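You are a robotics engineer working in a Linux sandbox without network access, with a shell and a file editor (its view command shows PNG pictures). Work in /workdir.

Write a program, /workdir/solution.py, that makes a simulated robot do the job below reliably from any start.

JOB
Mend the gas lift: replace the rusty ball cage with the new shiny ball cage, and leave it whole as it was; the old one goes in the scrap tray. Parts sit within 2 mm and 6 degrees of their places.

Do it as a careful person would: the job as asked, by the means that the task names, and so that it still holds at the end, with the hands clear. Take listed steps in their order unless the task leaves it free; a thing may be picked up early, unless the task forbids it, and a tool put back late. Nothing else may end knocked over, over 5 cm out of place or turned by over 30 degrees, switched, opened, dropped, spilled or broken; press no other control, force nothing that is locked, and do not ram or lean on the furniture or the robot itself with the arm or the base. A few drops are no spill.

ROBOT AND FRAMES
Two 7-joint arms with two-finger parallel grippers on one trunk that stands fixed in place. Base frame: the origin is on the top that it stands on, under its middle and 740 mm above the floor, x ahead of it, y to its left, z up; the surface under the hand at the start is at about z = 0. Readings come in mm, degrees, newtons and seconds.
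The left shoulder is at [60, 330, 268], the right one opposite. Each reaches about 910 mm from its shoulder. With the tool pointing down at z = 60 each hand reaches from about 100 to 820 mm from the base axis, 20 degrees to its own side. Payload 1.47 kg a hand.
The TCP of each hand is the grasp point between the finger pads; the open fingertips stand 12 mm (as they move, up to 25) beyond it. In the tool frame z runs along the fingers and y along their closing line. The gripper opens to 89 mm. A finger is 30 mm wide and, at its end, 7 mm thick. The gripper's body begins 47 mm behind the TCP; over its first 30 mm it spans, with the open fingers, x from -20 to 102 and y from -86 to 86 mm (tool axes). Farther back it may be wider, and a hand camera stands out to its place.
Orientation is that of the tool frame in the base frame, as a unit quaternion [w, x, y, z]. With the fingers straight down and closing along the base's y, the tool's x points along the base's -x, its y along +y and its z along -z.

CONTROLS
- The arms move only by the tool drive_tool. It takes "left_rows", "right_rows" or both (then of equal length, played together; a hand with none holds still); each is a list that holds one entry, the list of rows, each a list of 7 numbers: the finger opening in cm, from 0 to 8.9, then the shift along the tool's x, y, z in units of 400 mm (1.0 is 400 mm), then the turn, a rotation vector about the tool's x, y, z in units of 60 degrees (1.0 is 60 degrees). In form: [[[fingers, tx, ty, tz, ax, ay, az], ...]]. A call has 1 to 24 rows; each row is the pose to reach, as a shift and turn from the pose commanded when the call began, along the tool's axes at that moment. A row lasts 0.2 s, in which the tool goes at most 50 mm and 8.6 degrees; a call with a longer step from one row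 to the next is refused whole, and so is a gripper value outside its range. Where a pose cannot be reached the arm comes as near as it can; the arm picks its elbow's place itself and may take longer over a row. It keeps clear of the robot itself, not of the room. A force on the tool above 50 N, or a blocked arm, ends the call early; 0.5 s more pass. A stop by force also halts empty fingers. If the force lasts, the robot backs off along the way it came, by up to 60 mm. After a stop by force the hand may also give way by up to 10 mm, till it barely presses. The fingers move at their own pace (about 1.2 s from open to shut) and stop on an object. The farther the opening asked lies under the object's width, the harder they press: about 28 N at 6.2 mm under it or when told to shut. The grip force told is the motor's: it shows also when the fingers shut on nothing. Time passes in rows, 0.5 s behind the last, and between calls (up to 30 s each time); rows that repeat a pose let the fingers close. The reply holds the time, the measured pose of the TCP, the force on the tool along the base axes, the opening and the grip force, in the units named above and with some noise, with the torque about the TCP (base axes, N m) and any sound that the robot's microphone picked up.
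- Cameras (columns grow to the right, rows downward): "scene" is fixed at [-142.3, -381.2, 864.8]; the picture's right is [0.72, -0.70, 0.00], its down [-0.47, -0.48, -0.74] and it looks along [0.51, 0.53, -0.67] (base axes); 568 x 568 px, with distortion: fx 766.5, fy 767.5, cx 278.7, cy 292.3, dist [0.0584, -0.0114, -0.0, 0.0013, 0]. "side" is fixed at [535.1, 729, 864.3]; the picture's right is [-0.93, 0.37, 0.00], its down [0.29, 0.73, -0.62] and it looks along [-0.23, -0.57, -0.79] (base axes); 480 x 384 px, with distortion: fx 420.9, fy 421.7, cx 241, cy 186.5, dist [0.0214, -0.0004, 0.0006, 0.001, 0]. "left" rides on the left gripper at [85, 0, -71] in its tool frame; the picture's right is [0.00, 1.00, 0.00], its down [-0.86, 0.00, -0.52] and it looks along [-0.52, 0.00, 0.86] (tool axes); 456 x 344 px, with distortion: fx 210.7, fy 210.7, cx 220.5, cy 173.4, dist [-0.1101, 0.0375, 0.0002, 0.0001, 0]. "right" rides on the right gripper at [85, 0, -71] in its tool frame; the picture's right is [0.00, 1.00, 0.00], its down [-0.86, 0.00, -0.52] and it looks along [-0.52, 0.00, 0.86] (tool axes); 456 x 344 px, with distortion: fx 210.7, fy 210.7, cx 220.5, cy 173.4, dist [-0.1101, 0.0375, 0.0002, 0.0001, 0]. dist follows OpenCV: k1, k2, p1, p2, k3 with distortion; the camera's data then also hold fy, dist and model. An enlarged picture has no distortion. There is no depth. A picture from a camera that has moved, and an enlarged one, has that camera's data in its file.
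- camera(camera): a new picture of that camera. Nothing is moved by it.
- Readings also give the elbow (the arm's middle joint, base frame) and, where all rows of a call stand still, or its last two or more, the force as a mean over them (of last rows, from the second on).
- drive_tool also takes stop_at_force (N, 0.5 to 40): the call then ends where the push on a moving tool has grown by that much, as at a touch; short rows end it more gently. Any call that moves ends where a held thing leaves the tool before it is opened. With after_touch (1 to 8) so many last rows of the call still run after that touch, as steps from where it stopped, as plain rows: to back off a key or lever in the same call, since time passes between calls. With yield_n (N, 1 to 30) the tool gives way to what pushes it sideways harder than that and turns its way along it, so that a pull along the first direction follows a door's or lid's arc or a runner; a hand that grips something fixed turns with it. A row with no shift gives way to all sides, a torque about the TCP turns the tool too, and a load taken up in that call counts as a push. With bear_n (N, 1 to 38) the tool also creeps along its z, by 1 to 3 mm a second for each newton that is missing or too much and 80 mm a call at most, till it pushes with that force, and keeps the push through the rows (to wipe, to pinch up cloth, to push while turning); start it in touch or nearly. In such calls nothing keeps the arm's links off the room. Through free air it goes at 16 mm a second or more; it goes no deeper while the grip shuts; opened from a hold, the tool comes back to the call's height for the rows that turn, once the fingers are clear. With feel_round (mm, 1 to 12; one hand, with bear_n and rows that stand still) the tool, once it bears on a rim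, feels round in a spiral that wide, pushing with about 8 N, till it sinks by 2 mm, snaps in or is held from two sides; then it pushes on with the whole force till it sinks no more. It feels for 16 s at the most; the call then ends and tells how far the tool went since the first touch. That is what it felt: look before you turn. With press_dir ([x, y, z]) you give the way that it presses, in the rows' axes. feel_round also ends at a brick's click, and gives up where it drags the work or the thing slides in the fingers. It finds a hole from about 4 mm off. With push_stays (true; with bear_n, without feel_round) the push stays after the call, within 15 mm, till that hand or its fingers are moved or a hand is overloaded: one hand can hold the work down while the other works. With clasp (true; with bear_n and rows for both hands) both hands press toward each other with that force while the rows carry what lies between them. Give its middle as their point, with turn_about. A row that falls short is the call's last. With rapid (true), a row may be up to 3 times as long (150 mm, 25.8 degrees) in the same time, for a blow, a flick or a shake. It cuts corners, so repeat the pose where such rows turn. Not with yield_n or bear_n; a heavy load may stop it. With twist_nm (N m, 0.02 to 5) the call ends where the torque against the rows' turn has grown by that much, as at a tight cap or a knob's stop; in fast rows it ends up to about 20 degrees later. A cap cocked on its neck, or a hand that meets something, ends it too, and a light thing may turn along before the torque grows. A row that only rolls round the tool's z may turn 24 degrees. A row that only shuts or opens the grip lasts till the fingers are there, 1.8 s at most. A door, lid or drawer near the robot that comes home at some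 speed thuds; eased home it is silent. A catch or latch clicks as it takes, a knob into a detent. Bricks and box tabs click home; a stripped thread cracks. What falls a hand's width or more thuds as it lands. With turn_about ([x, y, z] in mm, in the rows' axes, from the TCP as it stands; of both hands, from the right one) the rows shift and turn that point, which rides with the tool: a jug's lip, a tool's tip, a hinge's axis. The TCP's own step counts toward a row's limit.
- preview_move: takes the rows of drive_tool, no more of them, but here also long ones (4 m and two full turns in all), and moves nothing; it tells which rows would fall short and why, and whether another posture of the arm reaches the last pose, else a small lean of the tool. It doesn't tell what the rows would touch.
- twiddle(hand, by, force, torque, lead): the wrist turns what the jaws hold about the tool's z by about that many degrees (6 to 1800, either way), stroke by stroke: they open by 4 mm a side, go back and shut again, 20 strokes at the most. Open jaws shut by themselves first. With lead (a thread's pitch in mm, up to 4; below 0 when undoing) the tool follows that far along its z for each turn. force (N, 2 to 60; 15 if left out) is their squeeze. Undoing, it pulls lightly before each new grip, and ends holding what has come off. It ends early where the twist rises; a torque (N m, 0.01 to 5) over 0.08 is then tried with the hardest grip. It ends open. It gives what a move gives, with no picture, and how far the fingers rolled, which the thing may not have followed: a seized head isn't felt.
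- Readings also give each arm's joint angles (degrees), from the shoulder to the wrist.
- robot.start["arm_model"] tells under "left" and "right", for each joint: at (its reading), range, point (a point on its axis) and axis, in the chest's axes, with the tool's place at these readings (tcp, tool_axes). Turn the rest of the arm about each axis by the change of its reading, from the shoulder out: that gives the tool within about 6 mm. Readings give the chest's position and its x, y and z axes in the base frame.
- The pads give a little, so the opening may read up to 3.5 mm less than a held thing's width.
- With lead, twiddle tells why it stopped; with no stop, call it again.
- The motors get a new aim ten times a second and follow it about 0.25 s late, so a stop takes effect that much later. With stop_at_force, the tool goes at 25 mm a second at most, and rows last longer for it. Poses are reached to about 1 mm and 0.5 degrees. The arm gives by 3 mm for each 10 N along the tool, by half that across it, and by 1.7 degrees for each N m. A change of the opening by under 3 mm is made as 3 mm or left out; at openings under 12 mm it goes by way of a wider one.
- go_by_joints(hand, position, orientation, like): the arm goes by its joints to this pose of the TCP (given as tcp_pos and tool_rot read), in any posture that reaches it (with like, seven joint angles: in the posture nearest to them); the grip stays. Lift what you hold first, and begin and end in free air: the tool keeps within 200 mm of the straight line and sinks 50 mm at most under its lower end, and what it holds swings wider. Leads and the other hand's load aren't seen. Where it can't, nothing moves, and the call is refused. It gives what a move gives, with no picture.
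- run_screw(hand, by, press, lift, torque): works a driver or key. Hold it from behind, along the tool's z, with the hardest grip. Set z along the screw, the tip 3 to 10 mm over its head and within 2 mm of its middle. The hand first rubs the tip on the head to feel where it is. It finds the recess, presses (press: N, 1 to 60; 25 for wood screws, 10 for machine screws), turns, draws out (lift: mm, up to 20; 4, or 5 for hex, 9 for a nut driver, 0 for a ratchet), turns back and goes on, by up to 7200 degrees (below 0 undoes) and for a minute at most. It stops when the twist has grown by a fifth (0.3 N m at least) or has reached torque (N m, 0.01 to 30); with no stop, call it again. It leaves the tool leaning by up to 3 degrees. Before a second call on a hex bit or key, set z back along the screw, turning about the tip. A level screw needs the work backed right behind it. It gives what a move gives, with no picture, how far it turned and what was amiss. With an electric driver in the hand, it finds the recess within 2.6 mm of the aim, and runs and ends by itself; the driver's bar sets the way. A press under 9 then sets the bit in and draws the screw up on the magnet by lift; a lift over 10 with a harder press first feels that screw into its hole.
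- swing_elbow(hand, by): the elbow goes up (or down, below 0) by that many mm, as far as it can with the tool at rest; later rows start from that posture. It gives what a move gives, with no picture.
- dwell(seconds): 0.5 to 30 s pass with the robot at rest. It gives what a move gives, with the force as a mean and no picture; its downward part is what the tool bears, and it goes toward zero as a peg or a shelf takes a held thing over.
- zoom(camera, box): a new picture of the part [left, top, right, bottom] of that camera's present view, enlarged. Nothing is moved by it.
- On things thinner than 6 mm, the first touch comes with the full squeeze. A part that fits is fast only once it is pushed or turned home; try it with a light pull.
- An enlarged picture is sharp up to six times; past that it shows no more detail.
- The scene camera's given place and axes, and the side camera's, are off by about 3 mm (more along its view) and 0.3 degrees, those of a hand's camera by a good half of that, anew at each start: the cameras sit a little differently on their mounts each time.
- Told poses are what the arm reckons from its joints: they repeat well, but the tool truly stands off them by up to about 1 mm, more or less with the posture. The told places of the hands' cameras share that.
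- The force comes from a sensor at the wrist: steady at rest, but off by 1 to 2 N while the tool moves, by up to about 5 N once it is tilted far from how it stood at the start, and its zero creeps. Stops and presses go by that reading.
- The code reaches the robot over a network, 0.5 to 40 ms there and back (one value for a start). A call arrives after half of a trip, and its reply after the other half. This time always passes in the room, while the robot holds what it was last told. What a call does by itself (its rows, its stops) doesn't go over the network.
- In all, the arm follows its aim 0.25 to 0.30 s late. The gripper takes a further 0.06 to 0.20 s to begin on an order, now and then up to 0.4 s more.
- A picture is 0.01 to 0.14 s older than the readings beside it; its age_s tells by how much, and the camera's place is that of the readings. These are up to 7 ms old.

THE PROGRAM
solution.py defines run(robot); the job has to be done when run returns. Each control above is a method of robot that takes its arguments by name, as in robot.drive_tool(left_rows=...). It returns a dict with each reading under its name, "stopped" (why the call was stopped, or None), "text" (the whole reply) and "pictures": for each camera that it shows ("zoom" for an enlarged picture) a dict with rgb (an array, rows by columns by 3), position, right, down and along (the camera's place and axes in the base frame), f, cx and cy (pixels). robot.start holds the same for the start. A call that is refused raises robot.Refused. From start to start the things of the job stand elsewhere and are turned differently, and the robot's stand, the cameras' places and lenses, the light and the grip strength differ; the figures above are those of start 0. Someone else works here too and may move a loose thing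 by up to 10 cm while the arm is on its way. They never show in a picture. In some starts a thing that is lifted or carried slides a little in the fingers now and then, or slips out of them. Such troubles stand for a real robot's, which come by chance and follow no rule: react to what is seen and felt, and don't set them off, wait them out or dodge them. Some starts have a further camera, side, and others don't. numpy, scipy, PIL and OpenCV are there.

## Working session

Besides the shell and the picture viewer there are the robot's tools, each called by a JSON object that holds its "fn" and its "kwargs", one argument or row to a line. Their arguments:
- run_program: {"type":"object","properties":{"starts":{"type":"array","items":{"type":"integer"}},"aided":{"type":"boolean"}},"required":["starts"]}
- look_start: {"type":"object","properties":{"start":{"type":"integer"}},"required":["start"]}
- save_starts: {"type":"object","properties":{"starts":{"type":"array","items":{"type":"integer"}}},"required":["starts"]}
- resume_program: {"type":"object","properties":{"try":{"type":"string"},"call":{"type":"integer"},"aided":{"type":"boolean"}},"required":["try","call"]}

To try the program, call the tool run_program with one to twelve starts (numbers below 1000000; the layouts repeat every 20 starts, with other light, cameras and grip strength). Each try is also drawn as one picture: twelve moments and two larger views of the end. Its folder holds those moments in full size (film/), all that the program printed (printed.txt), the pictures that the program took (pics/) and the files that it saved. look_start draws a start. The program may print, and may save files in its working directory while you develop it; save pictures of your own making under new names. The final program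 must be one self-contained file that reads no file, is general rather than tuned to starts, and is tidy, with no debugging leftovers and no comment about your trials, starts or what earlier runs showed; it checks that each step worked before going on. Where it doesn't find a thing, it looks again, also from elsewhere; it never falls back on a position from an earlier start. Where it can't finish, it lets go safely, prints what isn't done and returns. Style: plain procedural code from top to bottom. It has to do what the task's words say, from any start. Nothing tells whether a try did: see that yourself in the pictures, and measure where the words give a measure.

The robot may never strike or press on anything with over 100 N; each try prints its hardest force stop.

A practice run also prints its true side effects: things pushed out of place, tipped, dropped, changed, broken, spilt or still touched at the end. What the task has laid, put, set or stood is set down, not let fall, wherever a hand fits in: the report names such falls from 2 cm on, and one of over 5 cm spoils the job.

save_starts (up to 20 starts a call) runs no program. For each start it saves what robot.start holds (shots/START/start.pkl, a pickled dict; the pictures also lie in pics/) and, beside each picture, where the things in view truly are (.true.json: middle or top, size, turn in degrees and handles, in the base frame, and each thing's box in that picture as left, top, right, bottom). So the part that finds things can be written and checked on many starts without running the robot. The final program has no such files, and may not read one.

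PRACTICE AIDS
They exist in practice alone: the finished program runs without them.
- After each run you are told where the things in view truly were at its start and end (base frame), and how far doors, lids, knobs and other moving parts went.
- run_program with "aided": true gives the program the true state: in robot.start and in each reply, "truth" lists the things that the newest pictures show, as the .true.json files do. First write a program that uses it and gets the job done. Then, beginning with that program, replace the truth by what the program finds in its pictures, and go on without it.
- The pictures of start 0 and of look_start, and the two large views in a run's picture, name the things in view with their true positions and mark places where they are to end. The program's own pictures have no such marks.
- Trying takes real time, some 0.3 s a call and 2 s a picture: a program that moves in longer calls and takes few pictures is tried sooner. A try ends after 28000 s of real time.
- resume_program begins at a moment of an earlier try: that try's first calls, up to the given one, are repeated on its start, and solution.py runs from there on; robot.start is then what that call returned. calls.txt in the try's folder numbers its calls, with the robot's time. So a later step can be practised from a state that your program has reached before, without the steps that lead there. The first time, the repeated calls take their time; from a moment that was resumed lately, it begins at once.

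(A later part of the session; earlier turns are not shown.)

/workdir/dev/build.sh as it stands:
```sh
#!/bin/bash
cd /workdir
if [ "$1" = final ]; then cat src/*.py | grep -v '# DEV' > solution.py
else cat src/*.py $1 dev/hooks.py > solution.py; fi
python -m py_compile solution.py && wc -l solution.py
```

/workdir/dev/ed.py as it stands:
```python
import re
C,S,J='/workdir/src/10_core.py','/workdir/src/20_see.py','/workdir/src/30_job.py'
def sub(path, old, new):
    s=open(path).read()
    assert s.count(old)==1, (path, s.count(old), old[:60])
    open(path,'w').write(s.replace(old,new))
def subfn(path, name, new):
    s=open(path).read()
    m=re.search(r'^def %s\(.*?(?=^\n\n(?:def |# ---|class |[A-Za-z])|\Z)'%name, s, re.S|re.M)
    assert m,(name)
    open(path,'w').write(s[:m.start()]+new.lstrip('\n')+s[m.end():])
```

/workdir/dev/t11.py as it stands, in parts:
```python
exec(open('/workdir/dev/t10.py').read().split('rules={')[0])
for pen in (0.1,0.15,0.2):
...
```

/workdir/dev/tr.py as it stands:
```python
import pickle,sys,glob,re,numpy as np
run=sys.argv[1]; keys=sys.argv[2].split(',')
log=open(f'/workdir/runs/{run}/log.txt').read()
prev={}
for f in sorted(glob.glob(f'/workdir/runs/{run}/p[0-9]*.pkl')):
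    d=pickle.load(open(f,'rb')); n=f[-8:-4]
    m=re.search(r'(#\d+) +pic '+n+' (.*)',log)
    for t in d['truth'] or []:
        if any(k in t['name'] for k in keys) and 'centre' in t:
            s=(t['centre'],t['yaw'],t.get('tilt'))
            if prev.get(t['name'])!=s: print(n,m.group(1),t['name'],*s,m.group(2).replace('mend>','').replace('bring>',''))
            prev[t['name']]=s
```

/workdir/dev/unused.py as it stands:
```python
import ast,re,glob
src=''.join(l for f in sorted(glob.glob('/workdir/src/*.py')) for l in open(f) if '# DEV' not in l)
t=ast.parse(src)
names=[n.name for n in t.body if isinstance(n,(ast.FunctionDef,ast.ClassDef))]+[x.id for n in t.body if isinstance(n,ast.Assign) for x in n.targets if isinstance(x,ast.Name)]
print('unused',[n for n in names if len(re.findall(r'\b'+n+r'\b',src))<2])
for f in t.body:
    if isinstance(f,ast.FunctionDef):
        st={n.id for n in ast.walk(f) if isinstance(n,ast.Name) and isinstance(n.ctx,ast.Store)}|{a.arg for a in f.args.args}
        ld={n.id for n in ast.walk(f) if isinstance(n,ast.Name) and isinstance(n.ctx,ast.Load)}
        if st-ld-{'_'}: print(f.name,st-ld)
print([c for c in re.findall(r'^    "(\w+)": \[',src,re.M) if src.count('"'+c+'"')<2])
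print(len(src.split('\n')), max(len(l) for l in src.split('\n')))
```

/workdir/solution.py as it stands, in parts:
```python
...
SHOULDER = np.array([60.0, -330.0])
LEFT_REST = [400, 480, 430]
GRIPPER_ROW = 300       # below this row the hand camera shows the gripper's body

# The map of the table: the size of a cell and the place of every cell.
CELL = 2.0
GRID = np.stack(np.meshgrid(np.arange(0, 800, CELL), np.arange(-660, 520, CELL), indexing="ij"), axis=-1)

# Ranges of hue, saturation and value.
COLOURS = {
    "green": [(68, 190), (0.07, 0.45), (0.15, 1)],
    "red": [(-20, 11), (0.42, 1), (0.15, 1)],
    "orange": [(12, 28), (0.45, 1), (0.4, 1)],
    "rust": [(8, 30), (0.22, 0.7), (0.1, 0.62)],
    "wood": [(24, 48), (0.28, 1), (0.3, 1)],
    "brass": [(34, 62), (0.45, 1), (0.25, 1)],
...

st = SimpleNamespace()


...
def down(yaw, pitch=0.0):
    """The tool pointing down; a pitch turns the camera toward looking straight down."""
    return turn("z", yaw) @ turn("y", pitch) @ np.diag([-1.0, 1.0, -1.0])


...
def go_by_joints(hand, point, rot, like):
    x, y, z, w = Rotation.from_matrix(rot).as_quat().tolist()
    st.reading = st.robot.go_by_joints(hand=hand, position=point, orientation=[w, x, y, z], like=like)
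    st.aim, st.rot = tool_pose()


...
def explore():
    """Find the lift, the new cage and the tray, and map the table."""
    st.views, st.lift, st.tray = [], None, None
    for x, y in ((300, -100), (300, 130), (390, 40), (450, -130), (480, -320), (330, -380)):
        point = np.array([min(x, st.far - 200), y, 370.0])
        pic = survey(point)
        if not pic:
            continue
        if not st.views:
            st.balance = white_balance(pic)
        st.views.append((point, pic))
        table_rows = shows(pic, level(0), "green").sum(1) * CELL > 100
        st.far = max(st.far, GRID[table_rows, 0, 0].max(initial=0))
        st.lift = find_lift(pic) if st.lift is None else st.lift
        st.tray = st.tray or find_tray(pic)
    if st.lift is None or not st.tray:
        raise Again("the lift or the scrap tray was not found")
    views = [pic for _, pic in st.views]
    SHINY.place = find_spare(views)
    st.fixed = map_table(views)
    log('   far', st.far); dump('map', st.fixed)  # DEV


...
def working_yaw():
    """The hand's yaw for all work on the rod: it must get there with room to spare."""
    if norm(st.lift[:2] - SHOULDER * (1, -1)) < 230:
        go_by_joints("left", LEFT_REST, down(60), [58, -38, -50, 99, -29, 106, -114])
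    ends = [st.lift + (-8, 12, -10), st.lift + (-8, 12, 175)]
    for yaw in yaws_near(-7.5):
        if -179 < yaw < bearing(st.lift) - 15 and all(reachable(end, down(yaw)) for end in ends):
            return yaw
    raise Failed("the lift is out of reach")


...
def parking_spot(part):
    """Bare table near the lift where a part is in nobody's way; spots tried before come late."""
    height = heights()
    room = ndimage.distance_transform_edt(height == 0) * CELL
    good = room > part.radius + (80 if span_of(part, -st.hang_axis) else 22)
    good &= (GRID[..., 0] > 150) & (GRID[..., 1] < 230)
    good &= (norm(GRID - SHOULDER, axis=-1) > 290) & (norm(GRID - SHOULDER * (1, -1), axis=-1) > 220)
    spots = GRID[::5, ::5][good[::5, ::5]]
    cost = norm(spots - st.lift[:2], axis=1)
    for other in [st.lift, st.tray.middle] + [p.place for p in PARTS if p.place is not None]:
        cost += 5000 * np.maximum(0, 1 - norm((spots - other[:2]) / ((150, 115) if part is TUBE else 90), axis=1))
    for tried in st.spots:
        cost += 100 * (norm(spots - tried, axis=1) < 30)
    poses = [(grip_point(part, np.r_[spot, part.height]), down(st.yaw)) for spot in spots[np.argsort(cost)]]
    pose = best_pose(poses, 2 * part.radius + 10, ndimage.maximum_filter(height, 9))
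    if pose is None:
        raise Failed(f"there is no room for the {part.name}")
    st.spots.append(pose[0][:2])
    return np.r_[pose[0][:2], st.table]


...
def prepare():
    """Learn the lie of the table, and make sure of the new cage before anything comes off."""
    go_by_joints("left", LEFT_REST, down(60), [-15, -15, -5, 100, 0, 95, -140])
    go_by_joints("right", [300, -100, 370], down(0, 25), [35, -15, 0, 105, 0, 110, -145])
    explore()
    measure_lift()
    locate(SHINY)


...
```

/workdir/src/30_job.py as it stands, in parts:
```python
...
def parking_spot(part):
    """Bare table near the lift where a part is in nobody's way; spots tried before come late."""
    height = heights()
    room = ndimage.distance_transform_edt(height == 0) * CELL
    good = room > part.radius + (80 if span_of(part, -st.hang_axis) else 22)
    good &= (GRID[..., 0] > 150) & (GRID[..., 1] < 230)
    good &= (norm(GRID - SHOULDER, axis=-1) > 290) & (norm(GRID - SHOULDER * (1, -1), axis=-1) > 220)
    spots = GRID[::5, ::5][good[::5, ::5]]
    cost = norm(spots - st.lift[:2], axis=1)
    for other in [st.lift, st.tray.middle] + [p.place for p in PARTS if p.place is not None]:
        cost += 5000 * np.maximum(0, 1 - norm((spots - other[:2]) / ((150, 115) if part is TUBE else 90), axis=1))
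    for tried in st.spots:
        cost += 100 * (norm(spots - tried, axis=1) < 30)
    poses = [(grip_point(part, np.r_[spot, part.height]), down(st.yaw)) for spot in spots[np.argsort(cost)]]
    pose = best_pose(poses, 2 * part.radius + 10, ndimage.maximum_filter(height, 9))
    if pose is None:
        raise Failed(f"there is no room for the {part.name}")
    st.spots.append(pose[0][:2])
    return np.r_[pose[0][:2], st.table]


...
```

{"fn": "run_program", "kwargs": {
  "starts": [141,151,152,153,154,156,157,159,160,161,166,170],
  "aided": true
}}

```text
start 141: the program ran to its end; ended at 277 s after 259 calls; force stops 0; side effects: none; picture: runs/040_start141/film.png
truly, at the start (base frame, mm): shiny ball cage middle [305.0, -30.0, 25.0], turned -90.0 degrees; lift tube middle [375.0, 100.0, 107.0], turned -90.0 degrees; end washer middle [375.0, 100.0, 171.0], turned -90.0 degrees; retaining cap middle [375.0, 100.0, 183.0], turned -90.0 degrees; scrap tray top [238.0, -118.0, 4.0], turned 93.0 degrees; leaflet middle [570.0, 86.0, 133.0], turned -75.0 degrees; scrap tray middle [238.0, -118.0, 13.0], turned 93.0 degrees
truly, at the end (base frame, mm): shiny ball cage middle [375.0, 100.0, 160.0], turned -88.0 degrees; lift tube middle [376.0, 100.0, 107.0], turned -89.0 degrees; end washer middle [375.0, 100.0, 171.0], turned -90.0 degrees; retaining cap middle [375.0, 100.0, 183.0], turned -89.0 degrees; rusty ball cage middle [240.0, -119.0, 7.0], turned -90.0 degrees; scrap tray top [238.0, -118.0, 4.0], turned 93.0 degrees; scrap tray middle [238.0, -118.0, 13.0], turned 93.0 degrees; leaflet middle [570.0, 86.0, 133.0], turned -75.0 degrees
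Done.

start 151: the program ran to its end; ended at 289 s after 257 calls; force stops 0; side effects: none; picture: runs/040_start151/film.png
truly, at the start (base frame, mm): shiny ball cage middle [255.0, -30.0, 25.0], turned -90.0 degrees; lift tube middle [325.0, 100.0, 107.0], turned -90.0 degrees; end washer middle [325.0, 100.0, 171.0], turned -90.0 degrees; retaining cap middle [325.0, 100.0, 183.0], turned -90.0 degrees; scrap tray top [300.0, -143.0, 4.0], turned -94.0 degrees; scrap tray middle [300.0, -143.0, 13.0], turned -94.0 degrees
truly, at the end (base frame, mm): shiny ball cage middle [325.0, 100.0, 160.0], turned -90.0 degrees; lift tube middle [325.0, 100.0, 107.0], turned -87.0 degrees; end washer middle [325.0, 100.0, 171.0], turned -89.0 degrees; retaining cap middle [325.0, 100.0, 183.0], turned -89.0 degrees; rusty ball cage middle [304.0, -144.0, 7.0], turned -89.0 degrees; scrap tray top [300.0, -143.0, 4.0], turned -94.0 degrees; scrap tray middle [300.0, -143.0, 13.0], turned -94.0 degrees; leaflet middle [610.0, 30.0, 133.0], turned -93.0 degrees
Done.

start 152: the program ran to its end; ended at 278 s after 261 calls; force stops 0; side effects: none; picture: runs/040_start152/film.png
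truly, at the start (base frame, mm): shiny ball cage middle [305.0, -30.0, 25.0], turned -90.0 degrees; lift tube middle [375.0, 100.0, 107.0], turned -90.0 degrees; end washer middle [375.0, 100.0, 171.0], turned -90.0 degrees; retaining cap middle [375.0, 100.0, 183.0], turned -90.0 degrees; scrap tray top [300.0, -146.0, 4.0], turned -60.0 degrees
truly, at the end (base frame, mm): shiny ball cage middle [375.0, 100.0, 160.0], turned -88.0 degrees; lift tube middle [374.0, 100.0, 107.0], turned -86.0 degrees; end washer middle [375.0, 100.0, 171.0], turned -86.0 degrees; retaining cap middle [375.0, 100.0, 183.0], turned -89.0 degrees; rusty ball cage middle [300.0, -147.0, 7.0], turned -90.0 degrees; scrap tray top [300.0, -146.0, 4.0], turned -60.0 degrees; scrap tray middle [300.0, -146.0, 13.0], turned -60.0 degrees
Done.

start 153: the program ran to its end; ended at 328 s after 296 calls; force stops 0; side effects: none; picture: runs/040_start153/film.png
truly, at the start (base frame, mm): shiny ball cage middle [305.0, -30.0, 25.0], turned -90.0 degrees; lift tube middle [375.0, 100.0, 107.0], turned -90.0 degrees; end washer middle [375.0, 100.0, 171.0], turned -90.0 degrees; retaining cap middle [375.0, 100.0, 183.0], turned -90.0 degrees; scrap tray top [240.0, -183.0, 4.0], turned -87.0 degrees; scrap tray middle [240.0, -183.0, 13.0], turned -87.0 degrees
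truly, at the end (base frame, mm): shiny ball cage middle [375.0, 100.0, 160.0], turned -86.0 degrees; lift tube middle [375.0, 100.0, 107.0], turned -89.0 degrees; end washer middle [375.0, 100.0, 171.0], turned -90.0 degrees; retaining cap middle [375.0, 100.0, 183.0], turned -89.0 degrees; rusty ball cage middle [240.0, -183.0, 7.0], turned -83.0 degrees; scrap tray top [240.0, -183.0, 4.0], turned -87.0 degrees; scrap tray middle [240.0, -183.0, 13.0], turned -87.0 degrees
Once more: the rusty cage did not come free.
Once more: the rusty cage did not come free.
Done.

start 154: the program ran to its end; ended at 294 s after 264 calls; force stops 0; side effects: none; picture: runs/040_start154/film.png
truly, at the start (base frame, mm): shiny ball cage middle [305.0, -80.0, 25.0], turned -90.0 degrees; lift tube middle [375.0, 50.0, 107.0], turned -90.0 degrees; end washer middle [375.0, 50.0, 171.0], turned -90.0 degrees; retaining cap middle [375.0, 50.0, 183.0], turned -90.0 degrees; scrap tray top [322.0, -239.0, 4.0], turned -116.0 degrees; scrap tray middle [322.0, -239.0, 13.0], turned -116.0 degrees; leaflet middle [642.0, 130.0, 133.0], turned -100.0 degrees
truly, at the end (base frame, mm): shiny ball cage middle [375.0, 50.0, 160.0], turned -88.0 degrees; lift tube middle [375.0, 50.0, 107.0], turned -87.0 degrees; end washer middle [375.0, 50.0, 171.0], turned -87.0 degrees; retaining cap middle [375.0, 50.0, 183.0], turned -89.0 degrees; rusty ball cage middle [325.0, -241.0, 7.0], turned -89.0 degrees; scrap tray top [322.0, -239.0, 4.0], turned -116.0 degrees; scrap tray middle [322.0, -239.0, 13.0], turned -116.0 degrees
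Done.

start 156: the program ran to its end; ended at 299 s after 268 calls; force stops 0; side effects: none; picture: runs/040_start156/film.png
truly, at the start (base frame, mm): shiny ball cage middle [255.0, 20.0, 25.0], turned -90.0 degrees; lift tube middle [325.0, 150.0, 107.0], turned -90.0 degrees; end washer middle [325.0, 150.0, 171.0], turned -90.0 degrees; retaining cap middle [325.0, 150.0, 183.0], turned -90.0 degrees; scrap tray top [307.0, -127.0, 4.0], turned -119.0 degrees
truly, at the end (base frame, mm): shiny ball cage middle [325.0, 150.0, 160.0], turned -91.0 degrees; lift tube middle [325.0, 150.0, 107.0], turned -86.0 degrees; end washer middle [325.0, 150.0, 171.0], turned -86.0 degrees; retaining cap middle [325.0, 150.0, 183.0], turned -89.0 degrees; rusty ball cage middle [309.0, -129.0, 7.0], turned -89.0 degrees; scrap tray top [307.0, -127.0, 4.0], turned -119.0 degrees; scrap tray middle [307.0, -127.0, 13.0], turned -119.0 degrees
Done.

start 157: the program ran to its end; ended at 291 s after 260 calls; force stops 0; side effects: none; picture: runs/040_start157/film.png
truly, at the start (base frame, mm): shiny ball cage middle [305.0, -130.0, 25.0], turned -90.0 degrees; lift tube middle [375.0, 0.0, 107.0], turned -90.0 degrees; end washer middle [375.0, 0.0, 171.0], turned -90.0 degrees; retaining cap middle [375.0, 0.0, 183.0], turned -90.0 degrees; scrap tray top [273.0, -277.0, 4.0], turned -89.0 degrees; scrap tray middle [273.0, -277.0, 13.0], turned -89.0 degrees; leaflet middle [582.0, 122.0, 133.0], turned -93.0 degrees
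truly, at the end (base frame, mm): shiny ball cage middle [375.0, 0.0, 160.0], turned -90.0 degrees; lift tube middle [376.0, 0.0, 107.0], turned -90.0 degrees; end washer middle [375.0, 0.0, 171.0], turned -90.0 degrees; retaining cap middle [375.0, 0.0, 183.0], turned -89.0 degrees; rusty ball cage middle [275.0, -277.0, 7.0], turned -90.0 degrees; scrap tray top [273.0, -277.0, 4.0], turned -89.0 degrees; scrap tray middle [273.0, -277.0, 13.0], turned -89.0 degrees
Done.

start 159: the program ran to its end; ended at 357 s after 314 calls; force stops 0; side effects: none; picture: runs/040_start159/film.png
truly, at the start (base frame, mm): shiny ball cage middle [205.0, 70.0, 25.0], turned -90.0 degrees; lift tube middle [275.0, 200.0, 107.0], turned -90.0 degrees; end washer middle [275.0, 200.0, 171.0], turned -90.0 degrees; retaining cap middle [275.0, 200.0, 183.0], turned -90.0 degrees; scrap tray top [266.0, -63.0, 4.0], turned -99.0 degrees; leaflet middle [508.0, 150.0, 133.0], turned -88.0 degrees; scrap tray middle [266.0, -63.0, 13.0], turned -99.0 degrees
truly, at the end (base frame, mm): shiny ball cage middle [275.0, 200.0, 160.0], turned -95.0 degrees; lift tube middle [274.0, 200.0, 107.0], turned -89.0 degrees; end washer middle [275.0, 200.0, 171.0], turned -89.0 degrees; retaining cap middle [275.0, 200.0, 183.0], turned -89.0 degrees; rusty ball cage middle [271.0, -65.0, 7.0], turned -84.0 degrees; scrap tray top [266.0, -63.0, 4.0], turned -99.0 degrees; scrap tray middle [266.0, -63.0, 13.0], turned -99.0 degrees; leaflet middle [508.0, 150.0, 133.0], turned -88.0 degrees
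Once more: the rusty cage did not come free.
Once more: the rusty cage did not come free.
Once more: the rusty cage did not come free.
Done.

start 160: the program ran to its end; ended at 302 s after 277 calls; force stops 0; side effects: none; picture: runs/040_start160/film.png
truly, at the start (base frame, mm): shiny ball cage middle [305.0, 20.0, 25.0], turned -90.0 degrees; lift tube middle [375.0, 150.0, 107.0], turned -90.0 degrees; end washer middle [375.0, 150.0, 171.0], turned -90.0 degrees; retaining cap middle [375.0, 150.0, 183.0], turned -90.0 degrees; scrap tray top [425.0, -164.0, 4.0], turned -92.0 degrees; scrap tray middle [425.0, -164.0, 13.0], turned -92.0 degrees; leaflet middle [638.0, 270.0, 133.0], turned -97.0 degrees
truly, at the end (base frame, mm): shiny ball cage middle [375.0, 150.0, 160.0], turned -90.0 degrees; lift tube middle [375.0, 151.0, 107.0], turned -90.0 degrees; end washer middle [375.0, 151.0, 171.0], turned -90.0 degrees; retaining cap middle [375.0, 150.0, 183.0], turned -89.0 degrees; rusty ball cage middle [430.0, -165.0, 7.0], turned -88.0 degrees; scrap tray top [425.0, -164.0, 4.0], turned -92.0 degrees; scrap tray middle [425.0, -164.0, 13.0], turned -92.0 degrees
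Once more: the rusty cage did not come free.
Done.

start 161: the program ran to its end; ended at 286 s after 264 calls; force stops 0; side effects: none; picture: runs/040_start161/film.png
truly, at the start (base frame, mm): shiny ball cage middle [305.0, -30.0, 25.0], turned -90.0 degrees; lift tube middle [375.0, 100.0, 107.0], turned -90.0 degrees; end washer middle [375.0, 100.0, 171.0], turned -90.0 degrees; retaining cap middle [375.0, 100.0, 183.0], turned -90.0 degrees; scrap tray top [238.0, -118.0, 4.0], turned 93.0 degrees; scrap tray middle [238.0, -118.0, 13.0], turned 93.0 degrees; leaflet middle [570.0, 86.0, 133.0], turned -75.0 degrees
truly, at the end (base frame, mm): shiny ball cage middle [375.0, 100.0, 160.0], turned -88.0 degrees; lift tube middle [374.0, 100.0, 107.0], turned -89.0 degrees; end washer middle [375.0, 100.0, 171.0], turned -89.0 degrees; retaining cap middle [375.0, 100.0, 183.0], turned -89.0 degrees; rusty ball cage middle [243.0, -123.0, 7.0], turned -82.0 degrees; scrap tray top [238.0, -118.0, 4.0], turned 93.0 degrees; scrap tray middle [238.0, -118.0, 13.0], turned 93.0 degrees; leaflet middle [570.0, 86.0, 133.0], turned -75.0 degrees
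Done.

start 166: the program ran to its end; ended at 280 s after 260 calls; force stops 0; side effects: none; picture: runs/040_start166/film.png
truly, at the start (base frame, mm): shiny ball cage middle [305.0, -130.0, 25.0], turned -90.0 degrees; lift tube middle [375.0, 0.0, 107.0], turned -90.0 degrees; end washer middle [375.0, 0.0, 171.0], turned -90.0 degrees; retaining cap middle [375.0, 0.0, 183.0], turned -90.0 degrees; scrap tray top [416.0, -157.0, 4.0], turned 28.0 degrees
truly, at the end (base frame, mm): shiny ball cage middle [375.0, 0.0, 160.0], turned -89.0 degrees; lift tube middle [375.0, 1.0, 107.0], turned -90.0 degrees; end washer middle [375.0, 0.0, 171.0], turned -90.0 degrees; retaining cap middle [375.0, 0.0, 183.0], turned -89.0 degrees; rusty ball cage middle [416.0, -161.0, 7.0], turned -91.0 degrees; scrap tray top [416.0, -157.0, 4.0], turned 28.0 degrees; scrap tray middle [416.0, -157.0, 13.0], turned 28.0 degrees
Done.

start 170: the program ran to its end; ended at 312 s after 273 calls; force stops 0; side effects: none; picture: runs/040_start170/film.png
truly, at the start (base frame, mm): shiny ball cage middle [205.0, 70.0, 25.0], turned -90.0 degrees; lift tube middle [275.0, 200.0, 107.0], turned -90.0 degrees; end washer middle [275.0, 200.0, 171.0], turned -90.0 degrees; retaining cap middle [275.0, 200.0, 183.0], turned -90.0 degrees; scrap tray top [175.0, -66.0, 4.0], turned -118.0 degrees; leaflet middle [535.0, 210.0, 133.0], turned -81.0 degrees
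truly, at the end (base frame, mm): lift tube middle [275.0, 201.0, 107.0], turned -90.0 degrees; end washer middle [275.0, 200.0, 171.0], turned -90.0 degrees; retaining cap middle [275.0, 200.0, 183.0], turned -89.0 degrees; rusty ball cage middle [179.0, -69.0, 7.0], turned -89.0 degrees; scrap tray top [175.0, -66.0, 4.0], turned -118.0 degrees; scrap tray middle [175.0, -66.0, 13.0], turned -118.0 degrees
Once more: the rusty cage did not come free.
Done.
```

```bash
cd /workdir; python dev/tr.py 040_start170 "shiny ball cage" | tail -3; python - <<'EOF'
import sys; sys.path.insert(0,'/workdir/dev')
from ed import *
sub(C,'''LEFT_REST = [400, 480, 430]
''','''LEFT_SHOULDER = np.array([60.0, 330.0])
''')
sub(C,'''GRIPPER_ROW = 300       # below this row the hand camera shows the gripper's body
''','''GRIPPER_ROW = 300       # below this row the hand camera shows the gripper's body

# Where the left hand waits, and joint angles: the left arm aside, the left arm turned
# to leave room beside its own shoulder, and the right arm over the table.
LEFT_REST = [400, 480, 430]
LEFT_ASIDE = [-15, -15, -5, 100, 0, 95, -140]
LEFT_TURNED = [58, -38, -50, 99, -29, 106, -114]
RIGHT_READY = [35, -15, 0, 105, 0, 110, -145]

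# The places from which the hand camera looks the table over.
VIEWPOINTS = [(300, -100), (300, 130), (390, 40), (450, -130), (480, -320), (330, -380)]
VIEW_HEIGHT = 370.0
''')
sub(C,'''st = SimpleNamespace()
''','''# What the program knows while it runs:
#   aim, rot, opening       the pose and the finger opening last commanded
#   held, hang, hang_axis   the part in the fingers, its place and its axis in the tool frame
#   lens, bias, balance     the hand camera in the tool frame, its offset and its colour gains
#   lift, yaw, table        the top of the mounted tube, the hand's yaw there, the table's height
#   tray, fixed, far        the scrap tray, the heights of what stays put, the table's far edge
#   views, spots, heard     the first pictures, the parking spots used, the sounds picked up
#   cage_depth              how far the fingertips reach below the top of a cage on the rod
# Each part also has a place (None while unknown or held), an axis, the spin that the hand
# has given it, and whether it fell.
st = SimpleNamespace()
''')
sub(S,'''    for x, y in ((300, -100), (300, 130), (390, 40), (450, -130), (480, -320), (330, -380)):
        point = np.array([min(x, st.far - 200), y, 370.0])''','''    for x, y in VIEWPOINTS:
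        point = np.array([min(x, st.far - 200), y, VIEW_HEIGHT])''')
sub(S,'''    if norm(st.lift[:2] - SHOULDER * (1, -1)) < 230:
        go_by_joints("left", LEFT_REST, down(60), [58, -38, -50, 99, -29, 106, -114])''','''    if norm(st.lift[:2] - LEFT_SHOULDER) < 230:
        go_by_joints("left", LEFT_REST, down(60), LEFT_TURNED)''')
sub(J,'norm(GRID - SHOULDER * (1, -1), axis=-1)','norm(GRID - LEFT_SHOULDER, axis=-1)')
sub(J,'''    go_by_joints("left", LEFT_REST, down(60), [-15, -15, -5, 100, 0, 95, -140])
    go_by_joints("right", [300, -100, 370], down(0, 25), [35, -15, 0, 105, 0, 110, -145])''','''    go_by_joints("left", LEFT_REST, down(60), LEFT_ASIDE)
    go_by_joints("right", [*VIEWPOINTS[0], VIEW_HEIGHT], down(0, 25), RIGHT_READY)''')
EOF
sed -i 's/\bSHOULDER\b/RIGHT_SHOULDER/g' src/*.py; python dev/unused.py; grep -n "RIGHT_SHOULDER" src/*.py; dev/build.sh final; grep -nE "log\(|note\(|dump\(|DEV|truth|open\(" solution.py; sed -n 1,100p solution.py
```

```text
p035 #175 shiny ball cage [274.0, 199.0, 215.0] -90.0 0 attempt>mount>thread>check_hold
p036 #182 shiny ball cage [275.0, 200.0, 161.0] -88.0 0 attempt>mount>lies_at>inspect>hover
p040 #205 shiny ball cage [275.0, 200.0, 160.0] -88.0 0 attempt>mount>lies_at>inspect>hover
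unused []
[]
1203 115
src/10_core.py:17:RIGHT_SHOULDER = np.array([60.0, -330.0])
src/10_core.py:116:    x, y = np.asarray(point[:2]) - RIGHT_SHOULDER
src/30_job.py:317:    good &= (norm(GRID - RIGHT_SHOULDER, axis=-1) > 290) & (norm(GRID - LEFT_SHOULDER, axis=-1) > 220)
1202 solution.py
"""Mend the gas lift: swap the rusty ball cage for the shiny one.

The right hand takes off the cap, the tube (the end washer rides on it) and the upper
race, lays the rusty cage in the scrap tray, threads on the shiny cage and builds the
lift up again. Every part is measured with the hand camera before it is gripped, in the
fingers, and after it is set down. Lengths are in mm, angles in degrees.
"""
from types import SimpleNamespace

import cv2
import numpy as np
from numpy.linalg import norm
from scipy import ndimage, optimize
from scipy.spatial.transform import Rotation

UP = np.array([0.0, 0.0, 1.0])
RIGHT_SHOULDER = np.array([60.0, -330.0])
LEFT_SHOULDER = np.array([60.0, 330.0])
GRIPPER_ROW = 300       # below this row the hand camera shows the gripper's body

# Where the left hand waits, and joint angles: the left arm aside, the left arm turned
# to leave room beside its own shoulder, and the right arm over the table.
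LEFT_REST = [400, 480, 430]
LEFT_ASIDE = [-15, -15, -5, 100, 0, 95, -140]
LEFT_TURNED = [58, -38, -50, 99, -29, 106, -114]
RIGHT_READY = [35, -15, 0, 105, 0, 110, -145]

# The places from which the hand camera looks the table over.
VIEWPOINTS = [(300, -100), (300, 130), (390, 40), (450, -130), (480, -320), (330, -380)]
VIEW_HEIGHT = 370.0

# The map of the table: the size of a cell and the place of every cell.
CELL = 2.0
GRID = np.stack(np.meshgrid(np.arange(0, 800, CELL), np.arange(-660, 520, CELL), indexing="ij"), axis=-1)

# Ranges of hue, saturation and value.
COLOURS = {
    "green": [(68, 190), (0.07, 0.45), (0.15, 1)],
    "red": [(-20, 11), (0.42, 1), (0.15, 1)],
    "orange": [(12, 28), (0.45, 1), (0.4, 1)],
    "rust": [(8, 30), (0.22, 0.7), (0.1, 0.62)],
    "wood": [(24, 48), (0.28, 1), (0.3, 1)],
    "brass": [(34, 62), (0.45, 1), (0.25, 1)],
    "pale": [(-60, 300), (0, 0.2), (0.38, 1)],
    "dark": [(-60, 300), (0, 0.55), (0, 0.38)],
    "glare": [(-60, 300), (0, 0.5), (0.8, 1)],
}


def round_part(name, radius, height, colour, face, seat, depth, edges):
    """Describe a part. Its place is the middle of its top, its axis points out of the top.

    face: the radii between which the top shows its colour; seat: the height of the top
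    over the top of the mounted tube; depth: how far the fingertips reach below the top;
    edges: the circles that it shows, as radius, distance below the top and half the arc.
    """
    return SimpleNamespace(name=name, radius=radius, height=height, colour=colour, face=face,
                           seat=seat, depth=depth, edges=edges)


CAGE_EDGES = [(11.8, 0, 180), (4.47, 0, 180), (11.8, 3.75, 65)]
RACE_EDGES = [(13.03, 0, 180), (4.47, 0, 180), (13.03, 2.6, 65)]
CAP = round_part("cap", 10, 18, "red", (5, 8), 22.2, 16,
                 [(8.5, 0, 180), (10, 1.5, 180), (10, 18, 180), (4.3, 16.5, 180)])
WASHER = round_part("end washer", 17, 3, "pale", (11, 16), 3, 5, [(17, 0, 180), (4.47, 0, 180), (17, 3, 65)])
TUBE = round_part("tube", 25, 125, "dark", (20, 24), 0, 30, [(25, 0, 180), (25, 125, 180)])
RACE = round_part("upper race", 13, 2.5, "pale", (6, 12), -4, 6.3, RACE_EDGES)
RUSTY = round_part("rusty cage", 11.8, 4.9, "rust", (5.5, 11), -7.6, 8, CAGE_EDGES)
SHINY = round_part("shiny cage", 11.8, 4.9, "brass", (10.6, 11.4), -7.6, 8, CAGE_EDGES)
LOWER_RACE = round_part("lower race", 13, 2.5, "pale", (6, 12), -12.5, 6.3, RACE_EDGES)
PARTS = (CAP, WASHER, TUBE, RACE, RUSTY, SHINY, LOWER_RACE)
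HEAD = round_part("top of the lift", 25, 6, "pale", (12, 16), 3, 0,
                  [(17, 0, 120), (17, 3, 65), (25, 3, 140), (10, -17.7, 180)])
ROD_TIP = 19.3          # over the top of the mounted tube
LIFT_HEIGHT = 169.8     # the top of the mounted tube over the table
SPARE_HEIGHT = 27.0     # the top of the new cage on its peg

# What the program knows while it runs:
#   aim, rot, opening       the pose and the finger opening last commanded
#   held, hang, hang_axis   the part in the fingers, its place and its axis in the tool frame
#   lens, bias, balance     the hand camera in the tool frame, its offset and its colour gains
#   lift, yaw, table        the top of the mounted tube, the hand's yaw there, the table's height
#   tray, fixed, far        the scrap tray, the heights of what stays put, the table's far edge
#   views, spots, heard     the first pictures, the parking spots used, the sounds picked up
#   cage_depth              how far the fingertips reach below the top of a cage on the rod
# Each part also has a place (None while unknown or held), an axis, the spin that the hand
# has given it, and whether it fell.
st = SimpleNamespace()


class Failed(Exception):
    """The job cannot go on."""


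    """The step that is under way has to be made anew."""


# ---------------------------------------------------------------- moving the hand
```

```bash
cd /workdir; sed -i "s/in nobody's way; spots tried before come late\./in nobody's way; by choice a spot not yet used./" src/30_job.py; dev/build.sh final; cp solution.py dev/final_v1.py; grep -nE "#|\"\"\"" solution.py | grep -iE "start|trial|tried|run |earlier|before" | cut -c1-150
```

```text
1202 solution.py
344:    """How much each point has changed, from 0 to 1, since an earlier picture from the same place."""
419:    """How strongly edges run along the outline, for each of the places; glitter counts for little."""
1128:    """Learn the lie of the table, and make sure of the new cage before anything comes off."""
```

{"fn": "run_program", "kwargs": {
  "starts": [171,172,173,174,175,176,177,178,179,180,181,182]
}}

```text
start 171: the program ran to its end; ended at 280 s after 261 calls; force stops 0; side effects: none; picture: runs/041_start171/film.png
truly, at the start (base frame, mm): shiny ball cage middle [255.0, -30.0, 25.0], turned -90.0 degrees; lift tube middle [325.0, 100.0, 107.0], turned -90.0 degrees; end washer middle [325.0, 100.0, 171.0], turned -90.0 degrees; retaining cap middle [325.0, 100.0, 183.0], turned -90.0 degrees; scrap tray top [300.0, -143.0, 4.0], turned -94.0 degrees; scrap tray middle [300.0, -143.0, 13.0], turned -94.0 degrees; leaflet middle [610.0, 30.0, 133.0], turned -93.0 degrees
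truly, at the end (base frame, mm): shiny ball cage middle [325.0, 100.0, 160.0], turned -88.0 degrees; lift tube middle [324.0, 100.0, 107.0], turned -90.0 degrees; end washer middle [325.0, 100.0, 171.0], turned -90.0 degrees; retaining cap middle [325.0, 100.0, 183.0], turned -89.0 degrees; rusty ball cage middle [302.0, -144.0, 7.0], turned -89.0 degrees; scrap tray top [300.0, -143.0, 4.0], turned -94.0 degrees; scrap tray middle [300.0, -143.0, 13.0], turned -94.0 degrees; leaflet middle [610.0, 30.0, 133.0], turned -93.0 degrees
Done.

start 172: the program ran to its end; ended at 278 s after 257 calls; force stops 0; side effects: none; picture: runs/041_start172/film.png
truly, at the start (base frame, mm): shiny ball cage middle [305.0, -30.0, 25.0], turned -90.0 degrees; lift tube middle [375.0, 100.0, 107.0], turned -90.0 degrees; end washer middle [375.0, 100.0, 171.0], turned -90.0 degrees; retaining cap middle [375.0, 100.0, 183.0], turned -90.0 degrees; scrap tray top [300.0, -146.0, 4.0], turned -60.0 degrees
truly, at the end (base frame, mm): shiny ball cage middle [375.0, 100.0, 160.0], turned -88.0 degrees; lift tube middle [375.0, 100.0, 107.0], turned -89.0 degrees; end washer middle [375.0, 100.0, 171.0], turned -90.0 degrees; retaining cap middle [375.0, 100.0, 183.0], turned -89.0 degrees; rusty ball cage middle [300.0, -150.0, 7.0], turned -89.0 degrees; scrap tray top [300.0, -146.0, 4.0], turned -60.0 degrees; scrap tray middle [300.0, -146.0, 13.0], turned -60.0 degrees
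Done.

start 173: the program ran to its end; ended at 269 s after 261 calls; force stops 0; side effects: none; picture: runs/041_start173/film.png
truly, at the start (base frame, mm): shiny ball cage middle [305.0, -30.0, 25.0], turned -90.0 degrees; lift tube middle [375.0, 100.0, 107.0], turned -90.0 degrees; end washer middle [375.0, 100.0, 171.0], turned -90.0 degrees; retaining cap middle [375.0, 100.0, 183.0], turned -90.0 degrees; scrap tray top [240.0, -183.0, 4.0], turned -87.0 degrees; scrap tray middle [240.0, -183.0, 13.0], turned -87.0 degrees; leaflet middle [621.0, 59.0, 133.0], turned -95.0 degrees
truly, at the end (base frame, mm): shiny ball cage middle [375.0, 100.0, 160.0], turned -86.0 degrees; lift tube middle [375.0, 101.0, 107.0], turned -90.0 degrees; end washer middle [375.0, 100.0, 171.0], turned -90.0 degrees; retaining cap middle [375.0, 100.0, 183.0], turned -89.0 degrees; rusty ball cage middle [244.0, -184.0, 7.0], turned -90.0 degrees; scrap tray top [240.0, -183.0, 4.0], turned -87.0 degrees; scrap tray middle [240.0, -183.0, 13.0], turned -87.0 degrees
Done.

start 174: the program ran to its end; ended at 280 s after 262 calls; force stops 0; side effects: none; picture: runs/041_start174/film.png
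truly, at the start (base frame, mm): shiny ball cage middle [305.0, -80.0, 25.0], turned -90.0 degrees; lift tube middle [375.0, 50.0, 107.0], turned -90.0 degrees; end washer middle [375.0, 50.0, 171.0], turned -90.0 degrees; retaining cap middle [375.0, 50.0, 183.0], turned -90.0 degrees; scrap tray top [322.0, -239.0, 4.0], turned -116.0 degrees; leaflet middle [642.0, 130.0, 133.0], turned -100.0 degrees
truly, at the end (base frame, mm): shiny ball cage middle [375.0, 50.0, 160.0], turned -87.0 degrees; lift tube middle [375.0, 50.0, 107.0], turned -89.0 degrees; end washer middle [375.0, 50.0, 171.0], turned -89.0 degrees; retaining cap middle [375.0, 50.0, 183.0], turned -89.0 degrees; rusty ball cage middle [324.0, -242.0, 7.0], turned -90.0 degrees; scrap tray top [322.0, -239.0, 4.0], turned -116.0 degrees; scrap tray middle [322.0, -239.0, 13.0], turned -116.0 degrees
Done.

start 175: the program ran to its end; ended at 293 s after 265 calls; force stops 0; side effects: none; picture: runs/041_start175/film.png
truly, at the start (base frame, mm): shiny ball cage middle [105.0, 70.0, 25.0], turned -90.0 degrees; lift tube middle [175.0, 200.0, 107.0], turned -90.0 degrees; end washer middle [175.0, 200.0, 171.0], turned -90.0 degrees; retaining cap middle [175.0, 200.0, 183.0], turned -90.0 degrees; scrap tray top [137.0, -79.0, 4.0], turned -80.0 degrees; leaflet middle [435.0, 214.0, 133.0], turned -83.0 degrees; pen pot middle [495.0, 690.0, 49.0], turned -90.0 degrees; scrap tray middle [137.0, -79.0, 13.0], turned -80.0 degrees
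truly, at the end (base frame, mm): shiny ball cage middle [175.0, 200.0, 160.0], turned -89.0 degrees; lift tube middle [175.0, 201.0, 107.0], turned -90.0 degrees; end washer middle [175.0, 200.0, 171.0], turned -90.0 degrees; retaining cap middle [175.0, 200.0, 183.0], turned -89.0 degrees; rusty ball cage middle [140.0, -82.0, 7.0], turned -89.0 degrees; scrap tray top [137.0, -79.0, 4.0], turned -80.0 degrees; scrap tray middle [137.0, -79.0, 13.0], turned -80.0 degrees; sticky notes middle [465.0, -250.0, 5.0], turned -98.0 degrees; leaflet middle [435.0, 214.0, 133.0], turned -83.0 degrees
Done.

start 176: the program ran to its end; ended at 321 s after 293 calls; force stops 0; side effects: none; picture: runs/041_start176/film.png
truly, at the start (base frame, mm): shiny ball cage middle [255.0, 20.0, 25.0], turned -90.0 degrees; lift tube middle [325.0, 150.0, 107.0], turned -90.0 degrees; end washer middle [325.0, 150.0, 171.0], turned -90.0 degrees; retaining cap middle [325.0, 150.0, 183.0], turned -90.0 degrees; scrap tray top [307.0, -127.0, 4.0], turned -119.0 degrees; scrap tray middle [307.0, -127.0, 13.0], turned -119.0 degrees; leaflet middle [589.0, 111.0, 133.0], turned -101.0 degrees
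truly, at the end (base frame, mm): shiny ball cage middle [325.0, 150.0, 160.0], turned -90.0 degrees; lift tube middle [325.0, 150.0, 107.0], turned -90.0 degrees; end washer middle [325.0, 150.0, 171.0], turned -90.0 degrees; retaining cap middle [325.0, 150.0, 183.0], turned -89.0 degrees; rusty ball cage middle [310.0, -129.0, 7.0], turned -84.0 degrees; scrap tray top [307.0, -127.0, 4.0], turned -119.0 degrees; scrap tray middle [307.0, -127.0, 13.0], turned -119.0 degrees
Once more: the rusty cage did not come free.
Once more: the rusty cage did not come free.
Done.

start 177: the program ran to its end; ended at 282 s after 261 calls; force stops 0; side effects: none; picture: runs/041_start177/film.png
truly, at the start (base frame, mm): shiny ball cage middle [305.0, -130.0, 25.0], turned -90.0 degrees; lift tube middle [375.0, 0.0, 107.0], turned -90.0 degrees; end washer middle [375.0, 0.0, 171.0], turned -90.0 degrees; retaining cap middle [375.0, 0.0, 183.0], turned -90.0 degrees; scrap tray top [273.0, -277.0, 4.0], turned -89.0 degrees; scrap tray middle [273.0, -277.0, 13.0], turned -89.0 degrees; leaflet middle [582.0, 122.0, 133.0], turned -93.0 degrees
truly, at the end (base frame, mm): shiny ball cage middle [375.0, 0.0, 160.0], turned -90.0 degrees; lift tube middle [374.0, 0.0, 107.0], turned -90.0 degrees; end washer middle [375.0, 0.0, 171.0], turned -90.0 degrees; retaining cap middle [375.0, 0.0, 183.0], turned -89.0 degrees; rusty ball cage middle [275.0, -277.0, 7.0], turned -90.0 degrees; scrap tray top [273.0, -277.0, 4.0], turned -89.0 degrees; scrap tray middle [273.0, -277.0, 13.0], turned -89.0 degrees
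Done.

start 178: the program ran to its end; ended at 290 s after 271 calls; force stops 0; side effects: none; picture: runs/041_start178/film.png
truly, at the start (base frame, mm): shiny ball cage middle [255.0, -80.0, 25.0], turned -90.0 degrees; lift tube middle [325.0, 50.0, 107.0], turned -90.0 degrees; end washer middle [325.0, 50.0, 171.0], turned -90.0 degrees; retaining cap middle [325.0, 50.0, 183.0], turned -90.0 degrees; scrap tray top [426.0, -216.0, 4.0], turned -117.0 degrees; leaflet middle [481.0, 162.0, 133.0], turned -89.0 degrees; scrap tray middle [426.0, -216.0, 13.0], turned -117.0 degrees
truly, at the end (base frame, mm): shiny ball cage middle [325.0, 50.0, 160.0], turned -90.0 degrees; lift tube middle [325.0, 50.0, 107.0], turned -90.0 degrees; end washer middle [325.0, 50.0, 171.0], turned -90.0 degrees; retaining cap middle [325.0, 50.0, 183.0], turned -89.0 degrees; rusty ball cage middle [431.0, -219.0, 7.0], turned -87.0 degrees; scrap tray top [426.0, -216.0, 4.0], turned -117.0 degrees; scrap tray middle [426.0, -216.0, 13.0], turned -117.0 degrees; leaflet middle [481.0, 162.0, 133.0], turned -89.0 degrees
Once more: the rusty cage did not come free.
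Done.

start 179: the program ran to its end; ended at 336 s after 303 calls; force stops 0; side effects: none; picture: runs/041_start179/film.png
truly, at the start (base frame, mm): shiny ball cage middle [205.0, 70.0, 25.0], turned -90.0 degrees; lift tube middle [275.0, 200.0, 107.0], turned -90.0 degrees; end washer middle [275.0, 200.0, 171.0], turned -90.0 degrees; retaining cap middle [275.0, 200.0, 183.0], turned -90.0 degrees; scrap tray top [266.0, -63.0, 4.0], turned -99.0 degrees; leaflet middle [508.0, 150.0, 133.0], turned -88.0 degrees
truly, at the end (base frame, mm): shiny ball cage middle [275.0, 200.0, 160.0], turned -87.0 degrees; lift tube middle [275.0, 200.0, 107.0], turned -89.0 degrees; end washer middle [275.0, 200.0, 171.0], turned -89.0 degrees; retaining cap middle [275.0, 200.0, 183.0], turned -89.0 degrees; rusty ball cage middle [270.0, -64.0, 7.0], turned -84.0 degrees; scrap tray top [266.0, -63.0, 4.0], turned -99.0 degrees; scrap tray middle [266.0, -63.0, 13.0], turned -99.0 degrees; leaflet middle [508.0, 150.0, 133.0], turned -88.0 degrees
Once more: the rusty cage did not come free.
Once more: the rusty cage did not come free.
Once more: the rusty cage did not come free.
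Done.

start 180: the program ran to its end; ended at 285 s after 271 calls; force stops 0; side effects: none; picture: runs/041_start180/film.png
truly, at the start (base frame, mm): shiny ball cage middle [305.0, 20.0, 25.0], turned -90.0 degrees; lift tube middle [375.0, 150.0, 107.0], turned -90.0 degrees; end washer middle [375.0, 150.0, 171.0], turned -90.0 degrees; retaining cap middle [375.0, 150.0, 183.0], turned -90.0 degrees; scrap tray top [425.0, -164.0, 4.0], turned -92.0 degrees
truly, at the end (base frame, mm): shiny ball cage middle [375.0, 150.0, 160.0], turned -96.0 degrees; lift tube middle [375.0, 150.0, 107.0], turned -90.0 degrees; end washer middle [375.0, 150.0, 171.0], turned -90.0 degrees; retaining cap middle [375.0, 150.0, 183.0], turned -89.0 degrees; rusty ball cage middle [426.0, -166.0, 7.0], turned -89.0 degrees; scrap tray top [425.0, -164.0, 4.0], turned -92.0 degrees; scrap tray middle [425.0, -164.0, 13.0], turned -92.0 degrees
Done.

start 181: the program ran to its end; ended at 271 s after 260 calls; force stops 0; side effects: none; picture: runs/041_start181/film.png
truly, at the start (base frame, mm): shiny ball cage middle [305.0, -30.0, 25.0], turned -90.0 degrees; lift tube middle [375.0, 100.0, 107.0], turned -90.0 degrees; end washer middle [375.0, 100.0, 171.0], turned -90.0 degrees; retaining cap middle [375.0, 100.0, 183.0], turned -90.0 degrees; scrap tray top [238.0, -118.0, 4.0], turned 93.0 degrees; scrap tray middle [238.0, -118.0, 13.0], turned 93.0 degrees; leaflet middle [570.0, 86.0, 133.0], turned -75.0 degrees
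truly, at the end (base frame, mm): shiny ball cage middle [375.0, 100.0, 160.0], turned -87.0 degrees; lift tube middle [375.0, 100.0, 107.0], turned -90.0 degrees; end washer middle [375.0, 100.0, 171.0], turned -90.0 degrees; retaining cap middle [375.0, 100.0, 183.0], turned -89.0 degrees; rusty ball cage middle [240.0, -119.0, 7.0], turned -89.0 degrees; scrap tray top [238.0, -118.0, 4.0], turned 93.0 degrees; scrap tray middle [238.0, -118.0, 13.0], turned 93.0 degrees; leaflet middle [570.0, 86.0, 133.0], turned -75.0 degrees
Done.

start 182: the program ran to its end; ended at 456 s after 415 calls; force stops 0; side effects: none; picture: runs/041_start182/film.png
truly, at the start (base frame, mm): shiny ball cage middle [205.0, -80.0, 25.0], turned -90.0 degrees; lift tube middle [275.0, 50.0, 107.0], turned -90.0 degrees; end washer middle [275.0, 50.0, 171.0], turned -90.0 degrees; retaining cap middle [275.0, 50.0, 183.0], turned -90.0 degrees; scrap tray top [247.0, -244.0, 4.0], turned -66.0 degrees; leaflet middle [536.0, 104.0, 133.0], turned -83.0 degrees
truly, at the end (base frame, mm): shiny ball cage middle [276.0, 50.0, 160.0], turned -87.0 degrees; lift tube middle [275.0, 50.0, 107.0], turned -88.0 degrees; end washer middle [275.0, 50.0, 171.0], turned -88.0 degrees; retaining cap middle [275.0, 50.0, 183.0], turned -89.0 degrees; rusty ball cage middle [248.0, -248.0, 7.0], turned 127.0 degrees; scrap tray top [247.0, -244.0, 4.0], turned -66.0 degrees; scrap tray middle [247.0, -244.0, 13.0], turned -66.0 degrees; leaflet middle [536.0, 104.0, 133.0], turned -83.0 degrees; pen pot middle [595.0, 540.0, 49.0], turned -90.0 degrees
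Once more: the rusty cage did not come free.
Once more: the rusty cage slipped out of the fingers.
Once more: the rusty cage lay in a tight place.
Once more: the rusty cage lay in a tight place.
Once more: the rusty cage lay in a tight place.
Once more: the rusty cage lay in a tight place.
Done.
```

View /workdir/runs/041_start182/film.png

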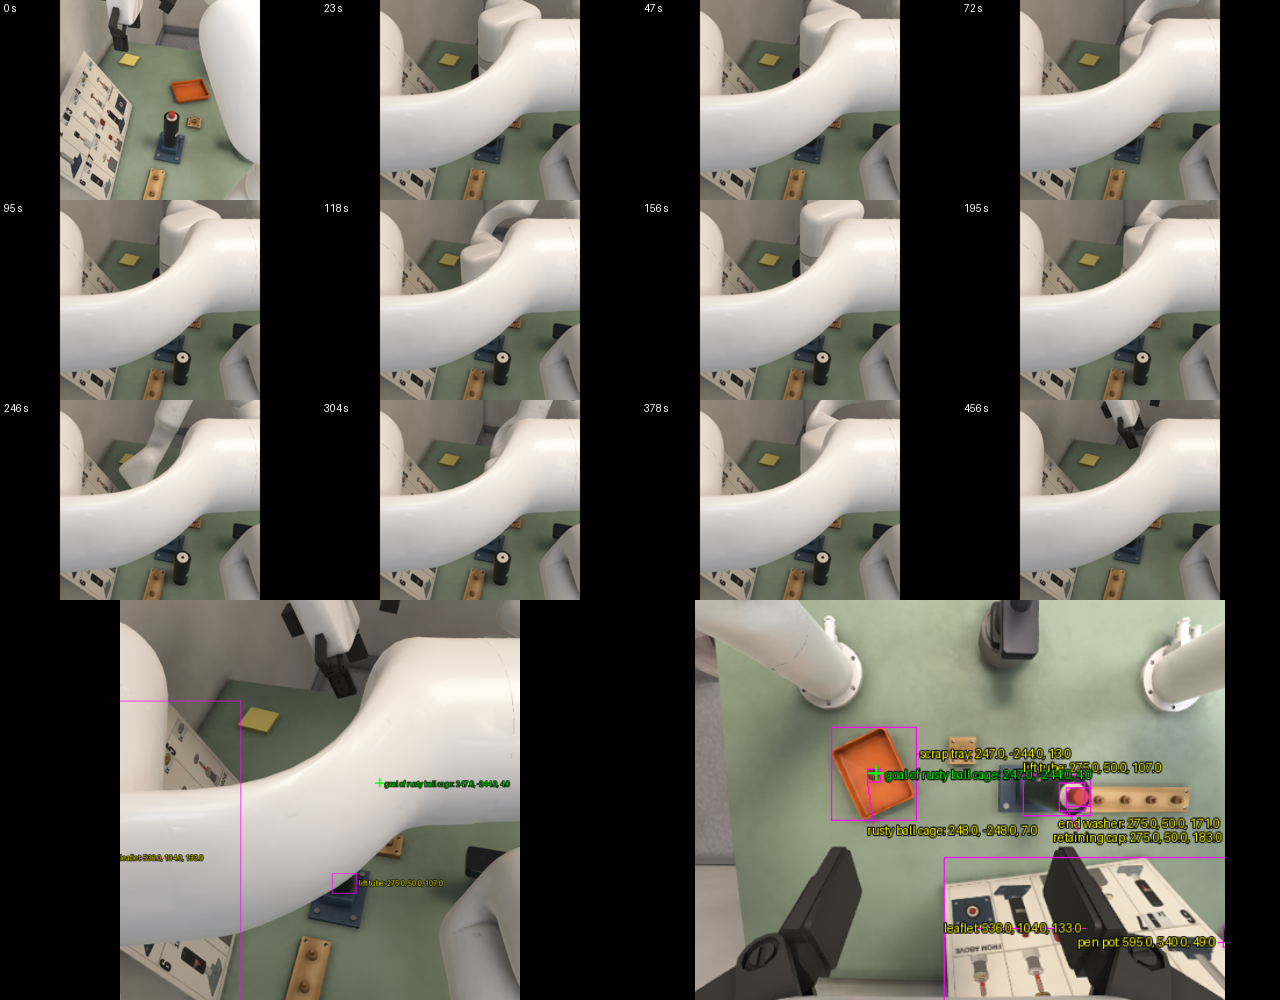

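```bash
cd /workdir; ls runs/041_start182 runs/041_start182/film | head -40; ls runs/041_start182/pics | wc -l; sed -n 1,3p runs/041_start182/calls.txt | cut -c1-200
```

```text
runs/041_start182:
calls.txt
film
film.png
pics
printed.txt
solution.py

runs/041_start182/film:
00_0s.png
01_23s.png
02_47s.png
03_72s.png
04_95s.png
05_118s.png
06_156s.png
07_195s.png
08_246s.png
09_304s.png
10_378s.png
11_456s.png
166
1 2.5 s go_by_joints
2 4.0 s go_by_joints
3 4.1 s preview_move
```

```bash
cd /workdir; dev/build.sh
```

```text
1272 solution.py
```

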